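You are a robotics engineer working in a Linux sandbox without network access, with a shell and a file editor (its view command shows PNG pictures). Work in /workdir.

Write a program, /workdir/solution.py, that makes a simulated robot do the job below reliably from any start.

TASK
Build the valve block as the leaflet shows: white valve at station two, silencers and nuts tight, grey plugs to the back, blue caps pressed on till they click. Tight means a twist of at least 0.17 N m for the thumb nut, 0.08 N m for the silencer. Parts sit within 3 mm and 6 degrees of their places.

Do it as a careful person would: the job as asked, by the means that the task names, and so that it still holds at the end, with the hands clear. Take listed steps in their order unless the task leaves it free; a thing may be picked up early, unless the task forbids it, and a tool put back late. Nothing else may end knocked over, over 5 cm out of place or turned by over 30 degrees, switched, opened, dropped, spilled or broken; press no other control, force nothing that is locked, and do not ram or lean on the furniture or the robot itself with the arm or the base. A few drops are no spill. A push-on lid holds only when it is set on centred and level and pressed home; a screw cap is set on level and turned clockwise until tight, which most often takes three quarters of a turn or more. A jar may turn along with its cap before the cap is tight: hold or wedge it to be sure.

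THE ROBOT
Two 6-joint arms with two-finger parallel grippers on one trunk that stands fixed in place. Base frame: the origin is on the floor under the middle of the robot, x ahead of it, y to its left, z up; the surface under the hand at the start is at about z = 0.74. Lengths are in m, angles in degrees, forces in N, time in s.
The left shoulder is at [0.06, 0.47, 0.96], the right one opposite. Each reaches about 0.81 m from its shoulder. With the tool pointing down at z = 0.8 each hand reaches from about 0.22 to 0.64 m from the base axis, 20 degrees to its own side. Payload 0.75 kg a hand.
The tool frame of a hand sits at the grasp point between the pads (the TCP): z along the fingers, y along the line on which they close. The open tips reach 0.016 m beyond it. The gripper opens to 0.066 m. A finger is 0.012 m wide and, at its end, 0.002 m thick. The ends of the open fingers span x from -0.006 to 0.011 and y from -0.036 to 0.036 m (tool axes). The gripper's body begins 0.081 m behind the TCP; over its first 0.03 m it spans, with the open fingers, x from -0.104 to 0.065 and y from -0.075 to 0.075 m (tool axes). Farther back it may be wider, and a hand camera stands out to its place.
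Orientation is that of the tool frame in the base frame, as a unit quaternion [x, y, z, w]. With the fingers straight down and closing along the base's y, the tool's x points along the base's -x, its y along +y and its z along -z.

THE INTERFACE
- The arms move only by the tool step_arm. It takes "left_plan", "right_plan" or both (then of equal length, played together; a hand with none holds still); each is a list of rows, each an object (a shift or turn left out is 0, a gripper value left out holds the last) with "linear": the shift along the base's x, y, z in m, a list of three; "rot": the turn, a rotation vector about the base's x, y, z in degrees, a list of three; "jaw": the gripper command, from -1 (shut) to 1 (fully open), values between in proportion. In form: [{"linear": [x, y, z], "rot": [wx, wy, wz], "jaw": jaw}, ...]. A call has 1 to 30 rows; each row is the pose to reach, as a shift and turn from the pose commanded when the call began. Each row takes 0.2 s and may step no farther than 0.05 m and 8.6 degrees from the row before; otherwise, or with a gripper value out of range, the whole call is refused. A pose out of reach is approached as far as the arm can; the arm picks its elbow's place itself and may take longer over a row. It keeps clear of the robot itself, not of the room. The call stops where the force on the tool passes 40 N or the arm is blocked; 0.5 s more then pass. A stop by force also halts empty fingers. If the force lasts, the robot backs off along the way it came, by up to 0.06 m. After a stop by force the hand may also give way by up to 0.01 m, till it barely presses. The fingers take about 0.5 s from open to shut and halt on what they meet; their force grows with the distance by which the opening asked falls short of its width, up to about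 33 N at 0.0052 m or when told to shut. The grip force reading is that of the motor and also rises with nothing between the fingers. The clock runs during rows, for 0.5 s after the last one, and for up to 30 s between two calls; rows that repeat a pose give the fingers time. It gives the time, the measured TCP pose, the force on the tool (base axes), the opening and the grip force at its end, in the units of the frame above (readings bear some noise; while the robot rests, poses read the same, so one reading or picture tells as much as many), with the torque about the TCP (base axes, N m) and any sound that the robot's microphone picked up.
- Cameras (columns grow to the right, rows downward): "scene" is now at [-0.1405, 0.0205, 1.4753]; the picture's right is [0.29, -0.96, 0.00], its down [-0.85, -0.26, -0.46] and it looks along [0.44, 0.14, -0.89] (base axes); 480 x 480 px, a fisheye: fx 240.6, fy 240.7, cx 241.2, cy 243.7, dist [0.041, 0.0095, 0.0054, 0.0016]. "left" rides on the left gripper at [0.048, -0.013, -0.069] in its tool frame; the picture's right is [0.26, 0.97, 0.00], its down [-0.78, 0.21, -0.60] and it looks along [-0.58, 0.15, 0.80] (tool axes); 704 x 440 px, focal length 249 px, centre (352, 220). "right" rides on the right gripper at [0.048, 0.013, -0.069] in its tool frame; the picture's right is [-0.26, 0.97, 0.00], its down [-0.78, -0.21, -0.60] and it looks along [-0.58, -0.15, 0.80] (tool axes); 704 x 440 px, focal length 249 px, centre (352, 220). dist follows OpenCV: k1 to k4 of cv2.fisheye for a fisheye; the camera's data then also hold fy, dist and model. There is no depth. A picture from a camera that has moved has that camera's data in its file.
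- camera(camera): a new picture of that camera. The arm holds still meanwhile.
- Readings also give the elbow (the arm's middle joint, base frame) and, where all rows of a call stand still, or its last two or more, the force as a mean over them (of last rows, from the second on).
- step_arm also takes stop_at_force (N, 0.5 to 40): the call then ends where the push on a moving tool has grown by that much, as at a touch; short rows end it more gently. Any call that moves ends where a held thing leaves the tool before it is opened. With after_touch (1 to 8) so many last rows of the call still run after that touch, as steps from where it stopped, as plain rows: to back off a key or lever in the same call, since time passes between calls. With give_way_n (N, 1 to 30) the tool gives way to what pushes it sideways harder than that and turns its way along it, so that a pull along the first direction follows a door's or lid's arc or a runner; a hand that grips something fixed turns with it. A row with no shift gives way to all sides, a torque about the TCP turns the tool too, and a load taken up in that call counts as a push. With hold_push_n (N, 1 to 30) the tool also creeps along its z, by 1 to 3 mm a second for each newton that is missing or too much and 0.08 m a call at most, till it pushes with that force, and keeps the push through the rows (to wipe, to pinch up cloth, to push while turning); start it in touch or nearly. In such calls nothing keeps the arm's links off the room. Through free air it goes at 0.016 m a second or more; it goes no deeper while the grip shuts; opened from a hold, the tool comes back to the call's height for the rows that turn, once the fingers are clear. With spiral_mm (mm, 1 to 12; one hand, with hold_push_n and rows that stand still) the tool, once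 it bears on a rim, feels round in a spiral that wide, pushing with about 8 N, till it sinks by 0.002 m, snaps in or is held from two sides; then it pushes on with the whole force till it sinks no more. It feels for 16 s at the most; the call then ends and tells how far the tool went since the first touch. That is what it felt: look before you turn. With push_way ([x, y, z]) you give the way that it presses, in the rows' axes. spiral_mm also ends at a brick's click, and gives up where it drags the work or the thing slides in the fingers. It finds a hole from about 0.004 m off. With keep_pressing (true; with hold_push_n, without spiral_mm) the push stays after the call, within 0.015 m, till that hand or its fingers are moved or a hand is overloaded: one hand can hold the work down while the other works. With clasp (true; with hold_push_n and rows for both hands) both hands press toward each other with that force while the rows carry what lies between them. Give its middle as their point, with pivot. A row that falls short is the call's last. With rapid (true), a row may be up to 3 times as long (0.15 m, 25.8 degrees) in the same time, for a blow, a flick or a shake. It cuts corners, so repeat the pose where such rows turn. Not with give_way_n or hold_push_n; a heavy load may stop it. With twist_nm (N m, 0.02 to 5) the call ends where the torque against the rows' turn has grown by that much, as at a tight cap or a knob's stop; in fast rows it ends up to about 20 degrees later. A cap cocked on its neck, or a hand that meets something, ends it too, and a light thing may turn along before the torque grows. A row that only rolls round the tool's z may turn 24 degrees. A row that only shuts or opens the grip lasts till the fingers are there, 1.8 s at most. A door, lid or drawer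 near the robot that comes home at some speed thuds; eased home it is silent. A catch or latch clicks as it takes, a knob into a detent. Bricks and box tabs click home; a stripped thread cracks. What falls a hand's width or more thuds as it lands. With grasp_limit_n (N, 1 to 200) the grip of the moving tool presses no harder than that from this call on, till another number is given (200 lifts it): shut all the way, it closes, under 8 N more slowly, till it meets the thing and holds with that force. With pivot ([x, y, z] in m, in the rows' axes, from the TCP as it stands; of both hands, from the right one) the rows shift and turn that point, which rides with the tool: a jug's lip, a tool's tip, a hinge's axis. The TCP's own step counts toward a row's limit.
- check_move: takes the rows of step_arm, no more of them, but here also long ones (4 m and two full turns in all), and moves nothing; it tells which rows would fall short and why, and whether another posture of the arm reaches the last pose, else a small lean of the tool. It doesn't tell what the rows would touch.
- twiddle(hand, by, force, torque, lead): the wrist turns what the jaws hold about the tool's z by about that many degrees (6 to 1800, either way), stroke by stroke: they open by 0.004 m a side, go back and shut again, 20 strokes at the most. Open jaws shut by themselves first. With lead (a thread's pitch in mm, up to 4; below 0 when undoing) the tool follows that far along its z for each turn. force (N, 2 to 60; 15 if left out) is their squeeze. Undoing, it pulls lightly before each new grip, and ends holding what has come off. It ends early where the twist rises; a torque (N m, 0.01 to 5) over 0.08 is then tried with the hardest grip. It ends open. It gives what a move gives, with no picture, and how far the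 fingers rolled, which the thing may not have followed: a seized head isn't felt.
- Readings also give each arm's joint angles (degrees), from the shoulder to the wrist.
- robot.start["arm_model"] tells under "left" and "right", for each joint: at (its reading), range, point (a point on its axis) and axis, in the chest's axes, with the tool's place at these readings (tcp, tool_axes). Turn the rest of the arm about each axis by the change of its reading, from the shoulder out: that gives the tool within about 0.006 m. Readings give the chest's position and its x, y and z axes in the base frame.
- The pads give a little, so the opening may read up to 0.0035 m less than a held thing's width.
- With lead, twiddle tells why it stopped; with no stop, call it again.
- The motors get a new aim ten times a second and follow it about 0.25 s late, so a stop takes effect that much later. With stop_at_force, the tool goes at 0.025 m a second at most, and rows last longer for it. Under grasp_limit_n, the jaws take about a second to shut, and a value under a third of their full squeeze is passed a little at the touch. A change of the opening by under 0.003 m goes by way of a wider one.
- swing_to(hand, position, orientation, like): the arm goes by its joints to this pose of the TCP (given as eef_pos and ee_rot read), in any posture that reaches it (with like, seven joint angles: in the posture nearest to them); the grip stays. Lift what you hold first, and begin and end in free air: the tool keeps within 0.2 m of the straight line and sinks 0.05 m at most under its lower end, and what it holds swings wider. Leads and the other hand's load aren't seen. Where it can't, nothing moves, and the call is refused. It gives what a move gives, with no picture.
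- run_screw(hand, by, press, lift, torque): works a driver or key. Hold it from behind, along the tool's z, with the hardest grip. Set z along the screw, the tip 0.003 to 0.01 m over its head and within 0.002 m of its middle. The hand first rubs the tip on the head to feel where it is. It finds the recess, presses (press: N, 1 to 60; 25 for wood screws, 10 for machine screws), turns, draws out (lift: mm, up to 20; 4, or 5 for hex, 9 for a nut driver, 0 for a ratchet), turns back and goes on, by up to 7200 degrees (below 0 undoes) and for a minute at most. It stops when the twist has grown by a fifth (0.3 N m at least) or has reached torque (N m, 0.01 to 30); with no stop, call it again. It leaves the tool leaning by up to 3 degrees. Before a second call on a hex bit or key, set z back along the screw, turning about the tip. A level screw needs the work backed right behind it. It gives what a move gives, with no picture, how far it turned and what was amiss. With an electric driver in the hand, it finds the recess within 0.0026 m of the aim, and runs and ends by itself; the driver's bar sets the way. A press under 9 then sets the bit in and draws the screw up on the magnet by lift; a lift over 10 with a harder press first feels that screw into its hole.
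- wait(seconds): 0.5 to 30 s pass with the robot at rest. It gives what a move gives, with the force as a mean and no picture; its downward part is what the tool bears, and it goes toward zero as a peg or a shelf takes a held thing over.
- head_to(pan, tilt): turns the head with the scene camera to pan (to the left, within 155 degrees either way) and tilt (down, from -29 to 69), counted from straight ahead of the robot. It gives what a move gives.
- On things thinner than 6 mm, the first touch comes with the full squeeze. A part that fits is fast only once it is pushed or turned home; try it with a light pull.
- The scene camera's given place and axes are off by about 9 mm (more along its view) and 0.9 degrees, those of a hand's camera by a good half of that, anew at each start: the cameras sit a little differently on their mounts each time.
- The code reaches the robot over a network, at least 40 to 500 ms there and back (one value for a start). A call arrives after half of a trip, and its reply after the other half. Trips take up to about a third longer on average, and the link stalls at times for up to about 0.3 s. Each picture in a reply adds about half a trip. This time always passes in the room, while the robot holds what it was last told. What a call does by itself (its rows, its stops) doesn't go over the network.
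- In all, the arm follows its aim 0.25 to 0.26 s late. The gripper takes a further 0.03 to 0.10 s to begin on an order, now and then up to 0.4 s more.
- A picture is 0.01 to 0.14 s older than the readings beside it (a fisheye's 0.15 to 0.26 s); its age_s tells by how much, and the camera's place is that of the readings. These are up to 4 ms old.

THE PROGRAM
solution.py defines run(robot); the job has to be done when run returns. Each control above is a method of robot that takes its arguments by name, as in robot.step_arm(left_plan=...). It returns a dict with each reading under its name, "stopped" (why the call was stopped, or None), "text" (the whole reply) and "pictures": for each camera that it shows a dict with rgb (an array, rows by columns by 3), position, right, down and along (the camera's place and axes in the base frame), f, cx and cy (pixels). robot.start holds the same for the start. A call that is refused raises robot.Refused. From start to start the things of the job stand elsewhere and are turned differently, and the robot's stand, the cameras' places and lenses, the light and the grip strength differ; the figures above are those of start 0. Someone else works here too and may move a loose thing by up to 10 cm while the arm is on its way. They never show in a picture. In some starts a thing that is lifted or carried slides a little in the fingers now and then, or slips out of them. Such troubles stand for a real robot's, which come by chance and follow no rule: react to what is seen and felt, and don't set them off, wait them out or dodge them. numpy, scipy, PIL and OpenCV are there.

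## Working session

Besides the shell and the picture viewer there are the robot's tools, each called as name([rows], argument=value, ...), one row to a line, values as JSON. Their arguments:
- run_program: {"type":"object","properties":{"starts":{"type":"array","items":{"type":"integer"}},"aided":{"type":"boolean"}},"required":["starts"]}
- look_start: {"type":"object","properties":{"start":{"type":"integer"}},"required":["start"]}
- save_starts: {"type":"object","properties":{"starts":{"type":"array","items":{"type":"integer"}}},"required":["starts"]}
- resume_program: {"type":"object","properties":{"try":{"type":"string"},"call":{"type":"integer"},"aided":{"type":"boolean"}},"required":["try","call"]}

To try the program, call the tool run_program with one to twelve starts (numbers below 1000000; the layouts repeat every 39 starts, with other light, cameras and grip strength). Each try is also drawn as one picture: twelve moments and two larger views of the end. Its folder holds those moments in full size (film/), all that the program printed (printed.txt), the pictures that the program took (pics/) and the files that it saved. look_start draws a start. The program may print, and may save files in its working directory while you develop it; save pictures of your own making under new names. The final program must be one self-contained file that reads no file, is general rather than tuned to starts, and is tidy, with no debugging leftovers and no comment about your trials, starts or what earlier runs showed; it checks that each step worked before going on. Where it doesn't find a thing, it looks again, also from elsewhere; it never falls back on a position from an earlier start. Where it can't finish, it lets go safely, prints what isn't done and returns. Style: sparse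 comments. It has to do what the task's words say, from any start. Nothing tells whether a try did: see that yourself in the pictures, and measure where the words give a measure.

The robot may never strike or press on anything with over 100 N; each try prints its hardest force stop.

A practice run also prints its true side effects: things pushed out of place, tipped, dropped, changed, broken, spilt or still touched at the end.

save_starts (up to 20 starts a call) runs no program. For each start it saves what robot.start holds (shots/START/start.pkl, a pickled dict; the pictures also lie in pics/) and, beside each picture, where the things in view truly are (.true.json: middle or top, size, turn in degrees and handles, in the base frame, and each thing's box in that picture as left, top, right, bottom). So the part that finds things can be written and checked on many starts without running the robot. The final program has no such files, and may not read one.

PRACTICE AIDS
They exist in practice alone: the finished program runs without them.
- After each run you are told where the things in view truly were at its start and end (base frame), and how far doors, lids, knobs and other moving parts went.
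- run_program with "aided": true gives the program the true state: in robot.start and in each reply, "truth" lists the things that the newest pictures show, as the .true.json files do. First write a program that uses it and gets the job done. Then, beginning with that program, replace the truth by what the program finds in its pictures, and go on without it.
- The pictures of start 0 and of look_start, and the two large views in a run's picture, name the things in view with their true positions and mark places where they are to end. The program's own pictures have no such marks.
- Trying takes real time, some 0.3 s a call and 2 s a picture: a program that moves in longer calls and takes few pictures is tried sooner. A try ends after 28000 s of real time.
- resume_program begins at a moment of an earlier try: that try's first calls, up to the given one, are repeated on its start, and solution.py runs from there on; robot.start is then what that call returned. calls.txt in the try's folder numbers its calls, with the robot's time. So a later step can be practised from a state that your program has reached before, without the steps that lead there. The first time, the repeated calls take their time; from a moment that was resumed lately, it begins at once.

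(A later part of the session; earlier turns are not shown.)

```bash
cd /workdir && ls && ls dev src runs && wc -l dev/* src/* && cat src/a_geom.py src/b_shape.py src/c_kin.py
```

```text
dev
pics
runs
shots
solution.py
src
start0
dev:
arm0.py
cal1.pkl
cal1.py
cal2.py
cal3.py
cal4.py
fing.py
fit0.py
fr.py
fr2.py
kin0.py
ls.py
man.py
mont.py
rec.py
t1.py

runs:
003_start0
004_start0
005_start5
006_start10
006_start28
006_start5
007_start10
008_start10
009_start10
010_start10

src:
a_geom.py
b_shape.py
c_kin.py
    21 dev/arm0.py
  2096 dev/cal1.pkl
    16 dev/cal1.py
    11 dev/cal2.py
    22 dev/cal3.py
    46 dev/cal4.py
    50 dev/fing.py
   100 dev/fit0.py
    30 dev/fr.py
    25 dev/fr2.py
    65 dev/kin0.py
     8 dev/ls.py
    23 dev/man.py
    19 dev/mont.py
    14 dev/rec.py
     5 dev/t1.py
    81 src/a_geom.py
   101 src/b_shape.py
    46 src/c_kin.py
  2779 total
"""Builds the valve block with two arms. Lengths are in mm, angles in degrees."""
import itertools

import cv2
import numpy as np
from scipy.spatial import ConvexHull
from scipy.spatial.transform import Rotation

HANDS = ("left", "right")
TABLE = 740.0
UP = np.array([0.0, 0.0, 1.0])
norm = np.linalg.norm


class Trouble(Exception):
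    """A step didn't work."""


# ---------------------------------------------------------------- poses

def pose(shift=(0, 0, 0), turn=(0, 0, 0)):
    T = np.eye(4)
    T[:3, :3] = cv2.Rodrigues(np.radians(np.asarray(turn, float)))[0]
    T[:3, 3] = shift
    return T


def tr(x=0.0, y=0.0, z=0.0):
    return pose((x, y, z))


def rx(a):
    return pose(turn=(a, 0, 0))


def ry(a):
    return pose(turn=(0, a, 0))


def rz(a):
    return pose(turn=(0, 0, a))


def inv(T):
    out = np.eye(4)
    out[:3, :3] = T[:3, :3].T
    out[:3, 3] = -T[:3, 3] @ T[:3, :3]
    return out


def apply(T, points):
    return np.asarray(points, float) @ T[:3, :3].T + T[:3, 3]


def turn_of(T):
    return Rotation.from_matrix(T[:3, :3]).as_rotvec(degrees=True)


def twist_of(T):
    return np.r_[T[:3, 3], turn_of(T)]


def yaw_of(T):
    return np.degrees(np.arctan2(T[1, 0], T[0, 0]))


def tilt_of(T):
    return np.degrees(np.arccos(np.clip(T[2, 2], -1, 1)))


def wrap(a, period=360.0):
    return (a + period / 2) % period - period / 2


def unit(v):
    v = np.asarray(v, float)
    return v / np.maximum(norm(v, axis=-1, keepdims=True), 1e-9)


DOWN = ry(180)


# ---------------------------------------------------------------- shapes

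class Shape:
    """Convex solids, with points on their edges and coloured points on their faces."""

    def __init__(self, spacing=2.0):
        self.spacing = spacing
        self.hulls, self.corners, self.barrels = [], [], []
        self.edges = np.zeros((0, 14))  # point, tangent, two face normals, polarity, weight
        self.skin, self.colours = np.zeros((0, 7)), np.zeros(0, str)  # point, normal, area

    def solid(self, corners):
        corners = np.asarray(corners, float)
        self.corners.append(corners)
        self.hulls.append(np.unique(ConvexHull(corners).equations.round(5), axis=0))
        return self

    def edge(self, points, tangent, one, other, polarity=0, weight=1.0):
        columns = [np.broadcast_to(c, points.shape) for c in (points, unit(tangent), one, other)]
        columns.append(np.tile([polarity, weight], (len(points), 1)))
        if weight:
            self.edges = np.vstack([self.edges, np.hstack(columns)])
        return self

    def paint(self, points, normal, area, colour):
        if colour:
            rows = np.c_[points, np.broadcast_to(normal, points.shape), np.full(len(points), area / len(points))]
            self.skin = np.vstack([self.skin, rows])
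            self.colours = np.r_[self.colours, [colour] * len(points)]

    def steps(self, length, least=2):
        n = max(least, round(length / self.spacing))
        return (np.arange(n)[:, None] + 0.5) / n

    def line(self, a, b, one, other, polarity=0, weight=1.0):
        a, b = np.asarray(a, float), np.asarray(b, float)
        return self.edge(a + self.steps(norm(b - a)) * (b - a), b - a, one, other, polarity, weight)

    def patch(self, corner, u, v, colour):
        grid = [corner + s * u + t * v for s in self.steps(norm(u) / 2.5, 1) for t in self.steps(norm(v) / 2.5, 1)]
        self.paint(np.array(grid), unit(np.cross(u, v)), norm(np.cross(u, v)), colour)

    def box(self, xs, ys, zs, colour, top=1.0, sides=1.0, foot=0.5):
        ring = np.array([[xs[i], ys[j], zs[0]] for i, j in ((0, 0), (1, 0), (1, 1), (0, 1))], float)
        rise = UP * (zs[1] - zs[0])
        out = unit(np.cross(np.roll(ring, -1, 0) - ring, UP))
        for i, (a, b) in enumerate(zip(ring, np.roll(ring, -1, 0))):
            self.line(a + rise, b + rise, UP, out[i], 0, top)
            self.line(a, b, -UP, out[i], 0, foot)
            self.line(a, a + rise, out[i - 1], out[i], 0, sides)
            self.patch(a, b - a, rise, colour)
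        self.patch(ring[0] + rise, ring[1] - ring[0], ring[3] - ring[0], colour)
        return self.solid(np.vstack([ring, ring + rise]))

    def spokes(self, radius):
        a = 2 * np.pi * self.steps(2 * np.pi * radius, 12)
        return np.hstack([np.cos(a), np.sin(a), 0 * a])

    def hole(self, centre, radius, polarity=1, weight=1.0, face=UP):
        out = self.spokes(radius)
        return self.edge(centre + radius * out, np.cross(face, out), face, face, polarity, weight)

    def barrel(self, xy, radius, zs, colour, top=1.0, sides=1.0, foot=0.5):
        out = self.spokes(radius)
        low, high = (np.r_[xy, z] + radius * out for z in zs)
        self.edge(high, np.cross(UP, out), UP, out, 0, top)
        self.edge(low, np.cross(UP, out), -UP, out, 0, foot)
        if sides:
            self.barrels.append((np.array(xy, float), radius, zs[0] + self.steps(zs[1] - zs[0]) * (zs[1] - zs[0]), sides))
        levels = self.steps((zs[1] - zs[0]) / 2.5, 1)
        for t in levels:
            self.paint((low + t * (high - low))[::2], out[::2], 6.3 * radius * (zs[1] - zs[0]) / len(levels), colour)
        self.paint((high - 0.35 * radius * out)[::2], UP, 3.1 * radius ** 2, colour)
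        a = np.radians(np.arange(0, 360, 30))
        return self.solid([[xy[0] + radius * np.cos(t), xy[1] + radius * np.sin(t), z] for t in a for z in zs])

    def hides(self, eye, points, margin=-0.3):
        """Which points lie behind one of the solids as seen from the eye."""
        hidden = np.zeros(len(points), bool)
        for planes in self.hulls:
            start = planes[:, :3] @ eye + planes[:, 3] - margin
            slope = (points - eye) @ planes[:, :3].T
            t = -start / np.where(np.abs(slope) < 1e-9, 1e-9, slope)
            hidden |= np.where(slope < 0, t, 0).max(1) < np.where(slope >= 0, t, 1).min(1)
        return hidden

    def outline(self, eye):
        """The edge points that the eye sees, with the silhouettes of the round solids."""
        sight = unit(eye - self.edges[:, :3])
        facing = np.maximum((sight * self.edges[:, 6:9]).sum(1), (sight * self.edges[:, 9:12]).sum(1))
        rows = [self.edges[facing > 0.05]]
        for xy, radius, heights, weight in self.barrels:
            d = eye[:2] - xy
            if norm(d) > 1.2 * radius:
                for a in np.arctan2(d[1], d[0]) + np.array([-1, 1]) * np.arccos(radius / norm(d)):
                    row = np.r_[xy + radius * np.array([np.cos(a), np.sin(a)]), 0, UP, UP, UP, 0, weight]
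                    rows.append(row + heights * np.eye(14)[2])
        rows = np.vstack(rows)
        return rows[~self.hides(eye, rows[:, :3])]


# ---------------------------------------------------------------- kinematics

SHOULDER = {"left": np.array([60.0, 470.0, 960.0]), "right": np.array([60.0, -470.0, 960.0])}
UPPER_ARM, FOREARM, HAND, CRANK = 305.9, 300.0, 199.8, 11.27
JOINT_LOW = np.array([-170, -100, 17, -170, 8, -172])
JOINT_HIGH = np.array([170, 68, 170, 170, 123, 172])


def chain(hand, q):
    """The tool's pose, and a point and the direction of each joint's axis."""
    T, points, axes = pose(SHOULDER[hand]), [], []
    for angle, k, length in zip(q + np.array([0, CRANK, -CRANK, 0, 0, 0]), (2, 1, 1, 2, 1, 2),
                                (0, UPPER_ARM, FOREARM, 0, HAND, 0)):
        points.append(T[:3, 3])
        axes.append(T[:3, k])
        T = T @ (rz(angle) if k == 2 else ry(angle)) @ tr(z=length)
    return T, np.array(points), np.array(axes)


def forward(hand, q):
    return chain(hand, q)[0]


def jacobian(hand, q):
    """Shift (mm) and turn (radians) of the tool for a radian of each joint."""
    T, points, axes = chain(hand, q)
    return np.c_[np.cross(axes, T[:3, 3] - points), axes].T


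def backward(hand, T):
    """Joint angles for a pose; the elbow comes out straight where it is too far."""
    w = T[:3, 3] - HAND * T[:3, 2] - SHOULDER[hand]
    d = np.clip(norm(w), 50, UPPER_ARM + FOREARM - 1e-6)
    waist = np.degrees(np.arctan2(w[1], w[0]))
    bend = np.degrees(np.arccos((d * d - UPPER_ARM ** 2 - FOREARM ** 2) / (2 * UPPER_ARM * FOREARM)))
    rise = np.arccos((d * d + UPPER_ARM ** 2 - FOREARM ** 2) / (2 * d * UPPER_ARM))
    lift = np.degrees(np.arctan2(np.hypot(w[0], w[1]), w[2]) - rise)
    M = (rz(waist) @ ry(lift + bend))[:3, :3].T @ T[:3, :3]
    wrist = np.arctan2(M[1, 2], M[0, 2]), np.arccos(np.clip(M[2, 2], -1, 1)), np.arctan2(M[2, 1], -M[2, 0])
    return np.r_[waist, lift - CRANK, bend + CRANK, np.degrees(wrist)]


def within_range(q):
    return bool(np.all(q > JOINT_LOW) and np.all(q < JOINT_HIGH))
```

```bash
cd /workdir && cat dev/fit0.py dev/man.py dev/fr.py dev/rec.py dev/arm0.py dev/ls.py dev/mont.py
```

```text
import os
_d=os.path.dirname(os.path.abspath(__file__))+'/../src/'
exec(open(_d+'a_geom.py').read()+open(_d+'b_shape.py').read())
import json,pickle,glob
from scipy.optimize import least_squares
np.set_printoptions(linewidth=200,suppress=True,precision=2)
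F,CXY=249.,np.array([351.5,219.5])
def proj(P): return F*P[...,:2]/P[...,2:]+CXY
def feat(rgb): return cv2.GaussianBlur(np.sqrt(rgb.astype(np.float32)+8)*16,(0,0),.7)
def sample(img,uv):
    s=uv.shape[:-1]; u=uv.reshape(s[0],-1,2).astype(np.float32)
    return cv2.remap(img,u,None,cv2.INTER_LINEAR,borderMode=cv2.BORDER_REPLICATE).reshape(*s,-1)
def normals(T,E):
    P=apply(T,E[:,:3]); uv=proj(P); t=unit(proj(P+.1*E[:,3:6]@T[:3,:3].T)-uv)
    return P,uv,t,np.c_[-t[:,1],t[:,0]]
def search(img,uv,t,n,pol,R):
    s=np.arange(-R-2,R+2.01,.5)
    g=sample(img,uv[:,None,None]+s[None,:,None,None]*n[:,None,None]+np.array([-1,0,1.])[None,None,:,None]*t[:,None,None]).mean(2)
    d=g[:,2:]-g[:,:-2]; m=norm(d,axis=2)/1.73; m=np.where(d.sum(2)*pol[:,None]<0,0,m); s=s[1:-1]
    pk=(m[:,1:-1]>=m[:,:-2])&(m[:,1:-1]>m[:,2:])
    sc=np.where(pk,np.sqrt(m[:,1:-1])*np.exp(-.5*(s[1:-1]/(R*.8))**2),0); k=sc.argmax(1); i=np.arange(len(k))
    a,b,c=m[i,k],m[i,k+1],m[i,k+2]
    return s[k+1]+.25*(a-c)/np.minimum(a-2*b+c,-1e-6)*pk[i,k],b*pk[i,k]
def match(img,T,E,R,mask=None):
    P,uv,t,n=normals(T,E); ok=(uv>4).all(1)&(uv<[700,436]).all(1)&(P[:,2]>10)
    if mask is not None: ok&=sample(mask,uv[None])[0,:,0]==0
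    d,m=search(img,uv,t,n,E[:,12],R)
    return P,uv,n,d,np.clip((m-1.5)/5,0,1)*ok*E[:,13],ok
def fit(img,shape,T,sig=(30,30,30,10,10,10),Rs=(10,8,6,4,3,2,2),mask=None):
    T0=T
    for R in Rs:
        E=shape.outline(inv(T)[:3,3]); P,uv,n,d,w,ok=match(img,T,E,R,mask)
        g=(np.c_[n*F,-((uv-CXY)*n).sum(1)]/P[:,2:])@T[:3,:3]
        J=np.c_[g,np.radians(np.cross(E[:,:3],g))]; x=np.zeros(6); L=np.diag(1/np.array(sig,float)**2); x0=twist_of(inv(T0)@T)
        for it in range(5):
            W=w/(1+((d-J@x)/(R*(.6 if it<2 else .3)))**2)**2
            x=np.linalg.solve(J.T*W@J+L,J.T@(W*d)-L@x0)
        T=T@pose(x[:3],x[3:])
    return T,(w*(abs(d-J@x)<.8)).sum()/max(1,(E[:,13]*ok).sum())
def draw(bgr,shape,T,sc=2,col=(0,255,0)):
    E=shape.outline(inv(T)[:3,3]); P=apply(T,E[:,:3])
    for u in proj(P[P[:,2]>5]):
        if abs(u).max()<2000: cv2.circle(bgr,tuple(np.round(((u+.5)*sc-.5)*16).astype(int)),10,col,-1,cv2.LINE_AA,4)
def big(f,sc=2): return cv2.resize(cv2.imread(f),None,fx=sc,fy=sc,interpolation=cv2.INTER_CUBIC)
def campose(c):
    if isinstance(c,str): c=json.load(open(c.replace('.png','.json')))
    T=np.eye(4); u,_,v=np.linalg.svd(np.array([c['right'],c['down'],c['along']]).T); T[:3,:3]=u@v; T[:3,3]=np.array(c['position'])*1000; return T
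MOUNT={h:campose(dict(position=[.048,-.0128*s,-.0694],right=[.2567*s,.9665,0],down=[-.7747,.2058*s,-.5978],along=[-.5778,.1535*s,.8016])) for h,s in(('left',1),('right',-1))}
def fingers(width):
    S=Shape(2.0)
    for s in(-1,1):
        I=lambda x,z:np.array([x,s*(width/2+.102*(16-z)),z]); O=lambda x,z:np.array([x,s*(width/2+2.42+.433*(16-z)),z]); n=np.array([0,-s,0.])
        S.line(I(6.7,16),I(-1,16),n,-UP,-s*0,2).line(I(-2.67,14),I(-22.32,-40),n,-UP).line(O(8.09,14),O(15.03,-20),n,-UP)
        S.line(I(-.3,-7.17),I(-17.25,-53.68),n,n,0,.5).line(I(2.53,-5.9),I(9.67,-41.69),n,n,0,.5)
        S.solid([f(x,z) for f in(I,O) for x,z in((7.7,16),(-2,16),(19,-39),(-22,-39))])
        S.solid([[x,s*(width/2+y),z] for y in(5.6,28) for x,z in((19,-38),(24,-43),(26,-50),(24,-57),(-22,-39),(-30,-60))])
        S.solid([[x,s*(width/2+y),z] for y in(7,28) for x,z in((21,-57),(-30,-57),(21,-81),(-30,-81))])
    return S
def calib(rgb,h,w=66):
    img=feat(rgb); S=fingers(w); T=inv(MOUNT[h]); E=S.edges[S.edges[:,13]>=1]; P,uv,t,n=normals(T,E)
    G=np.array(list(itertools.product(np.arange(-12,12.1,1.5),np.arange(-12,12.1,1.5),np.arange(-20,20.1,2.))))
    U=proj(P[None]+G[:,None]); b=cv2.GaussianBlur(np.minimum(img.mean(2),170),(0,0),2)
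    sc=np.minimum(abs(sample(b,U+3*n)-sample(b,U-3*n))[...,0],25).mean(1)
    T,q=fit(img,S,pose(G[sc.argmax()])@T,(5,5,5,.5,.5,.5),(6,4,3,2,2)); return inv(T)
def fmask(mount,w,grow=7):
    m=np.zeros((440,704),np.uint8)
    for c in fingers(w).corners:
        P=apply(inv(mount),c); P[:,2]=np.maximum(P[:,2],2)
        cv2.fillConvexPoly(m,cv2.convexHull(proj(P).astype(np.int32)),1)
    return cv2.dilate(m,np.ones((grow,grow)))
def coarse(img,S,T,mask,span=30,step=3,yaws=(-6,-3,0,3,6),top=5):
    b=cv2.GaussianBlur(img,(0,0),1.5); out=[]
    G=np.array([(x,y,0) for x in np.arange(-span,span+.1,step) for y in np.arange(-span,span+.1,step)])
    for a in yaws:
        Ta=T@rz(a); E=S.outline(inv(Ta)[:3,3]); E=E[::max(1,len(E)//200)]; P,uv,t,n=normals(Ta,E)
        U=proj(P[None]+(G@Ta[:3,:3].T)[:,None]); ok=(U>4).all(2)&(U<[700,436]).all(2)&(sample(mask,U)[...,0]==0)
        d=sample(b,U+2*n)-sample(b,U-2*n); e=sample(b,U+2*t)-sample(b,U-2*t)
        m=np.clip((norm(d,axis=2)*(d.sum(2)*E[:,12]>=0)-norm(e,axis=2))/25,0,1)
        sc=(m*ok*E[:,13]).sum(1)/((ok*E[:,13]).sum(1)+15)
        for k in np.argsort(-sc)[:top]: out.append((sc[k],Ta@pose(G[k])))
    return [t for s,t in sorted(out,key=lambda o:-o[0])[:top]]
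def fitdims(build,P0,D,its=(5,4,3,2,2),fixed=(),sig=(30,30,30,10,10,10)):
    names=[k for k in P0 if k not in fixed]; P=dict(P0)
    for R in its:
        H=np.eye(len(names))*.3; g=np.zeros(len(names)); S=build(**P); SS=[build(**{**P,k:P[k]+1e-5}) for k in names]
        for d in D:
            eye=inv(d['T'])[:3,3]; E=S.outline(eye); EE=[s.outline(eye) for s in SS]; d['s']=None
            if any(len(e)!=len(E) for e in EE): print('skip'); continue
            Pc,uv,n,r,ww,ok=match(d['img'],d['T'],E,R,d['mask'])
            gg=(np.c_[n*F,-((uv-CXY)*n).sum(1)]/Pc[:,2:])@d['T'][:3,:3]
            A=np.c_[gg,np.radians(np.cross(E[:,:3],gg))]; B=np.array([((e[:,:3]-E[:,:3])*gg).sum(1)/1e-5 for e in EE]).T
            W=ww/(1+(r/(R*.5))**2)**2; L=np.diag(1/np.array(sig,float)**2)
            Ai=np.linalg.inv(A.T*W@A+L); ga=A.T@(W*r)-L@twist_of(inv(d.get('T0',d['T']))@d['T']); C=A.T*W@B
            H+=B.T*W@B-C.T@Ai@C; g+=B.T@(W*r)-C.T@Ai@ga; d['s']=(Ai,ga,C); d['rms']=np.sqrt((W*r*r).sum()/W.sum())
        dp=np.linalg.solve(H,g)
        for k,v in zip(names,dp): P[k]+=v
        for d in D:
            if d['s']: Ai,ga,C=d['s']; x=Ai@(ga-C@dp); d['T']=d['T']@pose(x[:3],x[3:])
    print({k:round(float(v),2) for k,v in P.items()},np.round([d.get('rms',9) for d in D],2))
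    return P
from fit0 import *
P0=dict(px=158.01,py=50.01,pz=4.1,bx=150.1,by0=-30.1,by1=30.1,bz=28.1,pitch=40,dy=10,dr=2.6,piny=21,pinr=2.1,pinz=37.1,sx=98,sy=-16,sr=3.1,sz=91,hz=67.1,hr=6.5,ox=135,oy=8,orr=4.9,cx=118,cy=19,cr=4.5)
def build(px,py,pz,bx,by0,by1,bz,pitch,dy,dr,piny,pinr,pinz,sx,sy,sr,sz,hz,hr,ox,oy,orr,cx,cy,cr):
    S=Shape(4.).box((-px,px),(-py,py),(0,pz),'g',sides=0).box((-bx,bx),(by0,by1),(pz,bz),'g'); S.spacing=1.5
    for k in(-1.5,-.5,.5,1.5):
        for y in(-dy,0,dy): S.hole((k*pitch,y,bz),dr)
        for y in(-piny,piny): S.barrel((k*pitch,y),pinr,(bz,pinz),None,.3,.3,.3)
    for s in(-1,1):
        S.hole((s*ox,oy,bz),orr).barrel((s*sx,sy),sr,(hz,sz),None).barrel((s*sx,sy),hr,(bz,hz),None,.3,.3,.3).barrel((s*cx,cy),cr,(bz,bz+1),None,.3,0,0)
    return S
if __name__=='__main__':
    run='../runs/005_start5/pics/'; D=[]; S=build(**P0)
    for h,ids,M in(('right',(86,88,90,93,95,97,100),tr(480,-37,740)@rz(-91)),('left',(7,10,12,15,17),tr(486,-35,740)@rz(-89))):
        mt=calib(pickle.load(open('../shots/5/start.pkl','rb'))['pictures'][h]['rgb'],h); mask=fmask(mt,66)
        for i in ids:
            f=f'{run}{i:03d}_{h}.png'; img=feat(cv2.imread(f)[:,:,::-1]); T=inv(campose(f)@inv(MOUNT[h])@mt)@M
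            T1,q=max((fit(img,S,t,mask=mask) for t in coarse(img,S,T,mask)),key=lambda o:o[1])
            print(i,round(q,2),twist_of(inv(campose(f)@inv(MOUNT[h]))@M@inv(T1)@inv(mt)))
            D.append(dict(f=f,img=img,T=T1,mask=mask))
    P=fitdims(build,P0,D,(8,6,5,4,3,3,2,2),fixed=('px',)); S=build(**P); ims=[]
    for d in (D[1],D[6]):
        im=big(d['f']); draw(im,S,d['T']); cs,_=cv2.findContours(d['mask'],0,1); cv2.drawContours(im,[c*2 for c in cs],-1,(0,0,255)); ims.append(im[:500])
    cv2.imwrite('/tmp/a.png',np.vstack(ims))
from fit0 import *
exec(open('../src/c_kin.py').read())
SG={'left':np.array([-1,1,1,-1,1,-1]),'right':np.ones(6)}
def getq(r,h):
    q=np.array(r[h+'_joint angles'])[[0,1,3,4,5,6]]*SG[h]; T=forward(h,q); J=np.radians(jacobian(h,q)[:3]); e=np.array(r[h+'_eef_pos'])*1000-T[:3,3]
    return q+J.T@np.linalg.solve(J@J.T+9*np.eye(3),e),e
def grav(h,q):
    T,p,a=chain(h,q); ms=[(.8,(p[1]+p[2])/2,1),(.8,(p[2]+p[3])/2,2),(.8,p[4]+.45*(T[:3,3]-p[4]),4)]
    return np.array([sum(m*9.81e-3*np.cross(c-p[j],-UP)@a[j] for m,c,l in ms if j<=l) for j in range(6)])
if __name__=='__main__':
  im=np.full((1000,1440,3),255,np.uint8); X=[];Y=[];EE=[]
  for st,h,col in((5,'right',(0,0,255)),(10,'left',(0,160,0)),(28,'left',(255,0,0)),(10,'right',(0,160,160)),(28,'right',(255,0,255))):
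    L=[e for e in pickle.load(open(f'../runs/006_start{st}/log.pkl','rb')) if e['name']=='step_arm' and e['h']==h]; S=[]
    for a,e in zip(L,L[1:]):
        q,res=getq(e['r'],h); d=e['aim']-a['aim']; err=q-e['aim']; g=grav(h,q); EE.append(res)
        if e['tag']=='stair': S.append(np.r_[e['aim'],q]); continue
        T,p,ax=chain(h,q); J=jacobian(h,q); Fv=np.array(e['r'][h+'_contact_force']); Tq=np.array(e['r'][h+'_ft_torque'])
        X.append(np.c_[np.cross(ax,p[4]-p)@Fv/1000,ax@np.cross(T[:3,3]-p[4],Fv)/1000,ax@Tq,g,np.ones(6)]);Y.append(err)
        for j in range(6):
            if abs(d[j])>3: cv2.circle(im,(int(240*j+120+(g[j]-[0,6.5,3.3,0,0,0][j])*[0,30,80,200,200,0][j]+(j in(0,5))*q[j]*.6),int(280-err[j]*90)),3,col,-1 if d[j]>0 else 1)
    if len(S)>60:
        S=np.array(S)[:70]
        for j in range(6):
            A=S[:,j]-S[-1,j]; Q=S[:,6+j]-S[-1,j]; sc=80/abs(A).max(); o=np.array([10+480*(j%3),640+240*(j//3)])
            for Z,c in((A,(0,0,0)),(Q,col)): cv2.polylines(im,[(o+np.c_[np.arange(70)*6.5,-Z*sc]).astype(np.int32)],False,c,1,cv2.LINE_AA)
  for v in(-2,-1,0,1,2): cv2.line(im,(0,280-v*90),(1440,280-v*90),(180,180,180))
  for j in range(6): cv2.line(im,(240*j,0),(240*j,480),(0,0,0))
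  cv2.imwrite('/tmp/a.png',im); X=np.array(X);Y=np.array(Y); print(np.mean(EE,0),np.std(EE,0))
  for j in range(6):
    c=np.linalg.lstsq(X[:,j],Y[:,j],rcond=1e-6)[0]; print(j,c,(X[:,j]@c-Y[:,j]).std(),Y[:,j].std())
import pickle, time
class Rec:
    def __init__(s, robot):
        s._r=robot; s.start=robot.start; s.Refused=robot.Refused; s.log=[]; s.tag=''; s.last={a:b for a,b in robot.start.items() if a!='pictures'}; s.extra={}
    def __getattr__(s, name):
        def f(**k):
            r=getattr(s._r,name)(**k); d={a:b for a,b in r.items() if a!='pictures'}
            if 'clock' in r: s.last=d
            s.log.append(dict(name=name,k=k,tag=s.tag,r=d,last=s.last,pics={c:{a:b for a,b in p.items() if a!='rgb'} for c,p in r.get('pictures',{}).items()},**s.extra))
            ex=[l for l in r['text'].split('\n') if not l.startswith(('left_','right_','chest','head','clock','left joints','right joints','taken','stops so far'))]
            if ex or r['stopped']: print('   #%d'%len(s.log),name,r['stopped'],ex)
            return r
        return f
    def save(s): pickle.dump(s.log,open('log.pkl','wb'))
class Arm0:
    def __init__(s,robot,h):
        s.robot,s.h=robot,h; s.note(robot.start); s.aim=s.q.copy()
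    def note(s,r):
        s.r=r; T=np.eye(4); T[:3,:3]=Rotation.from_quat(r[s.h+'_ee_rot']).as_matrix(); T[:3,3]=np.array(r[s.h+'_eef_pos'])*1000; s.T=T; s.q=backward(s.h,T)
    def play(s,qs,jaw=None,**k):
        for i in range(0,len(qs),20):
            A=forward(s.h,s.aim); rows=[]
            for q in qs[i:i+20]:
                T=forward(s.h,q); rows.append(dict(linear=((T[:3,3]-A[:3,3])/1000).tolist(),rot=turn_of(T@inv(A)).tolist()))
                if jaw is not None: rows[-1]['jaw']=jaw
            s.robot.extra=dict(h=s.h,aim=q.copy())
            s.note(s.robot.step_arm(**{s.h+'_plan':rows},**k)); s.aim=q.copy()
    def go(s,q,hold=0,**k):
        n=1
        while True:
            qs=np.linspace(s.aim,q,n+1); Ts=[forward(s.h,x) for x in qs]
            m=max(max(norm(a[:3,3]-b[:3,3])/45,norm(turn_of(inv(a)@b))/8.3) for a,b in zip(Ts,Ts[1:]))
            if m<=1: break
            n=int(np.ceil(n*m))
        s.play(list(qs[1:])+[q]*hold,**k)
import sys,pickle,glob
def load(run):
    L=pickle.load(open(f'{run}/log.pkl','rb')); F=[f for f in sorted(glob.glob(f'{run}/pics/*.png')) if '/000_' not in f]
    E=[e for e in L if e['pics']]
    for e,f in zip(E,F): e['file']=f
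    return E
if __name__=='__main__':
    print(' '.join(e['file'] for e in load(sys.argv[1]) if e['tag'] in sys.argv[2:]))
import sys,cv2,numpy as np
# usage: mont.py cols scale [rot] files[:x0,y0,x1,y1]
a=sys.argv[1:]; cols=int(a[0]); sc=float(a[1]); a=a[2:]
rot=a[0]=='rot'
if rot:a=a[1:]
ims=[]
for f in a:
    crop=None
    if ':' in f: f,c=f.split(':'); crop=[int(x) for x in c.split(',')]
    im=cv2.imread(f)
    if crop: im=im[crop[1]:crop[3],crop[0]:crop[2]]
    if rot: im=im[::-1,::-1]
    im=cv2.resize(im,None,fx=sc,fy=sc,interpolation=cv2.INTER_CUBIC if sc>1 else cv2.INTER_AREA)
    cv2.putText(im,f.split('/')[-1][:-4],(2,12),0,.45,(0,255,255),1)
    ims.append(im)
H=max(i.shape[0] for i in ims);W=max(i.shape[1] for i in ims)
rows=-(-len(ims)//cols); out=np.zeros((rows*H,cols*W,3),np.uint8)
for k,i in enumerate(ims): out[k//cols*H:k//cols*H+i.shape[0],k%cols*W:k%cols*W+i.shape[1]]=i
cv2.imwrite('/tmp/a.png',out)
```

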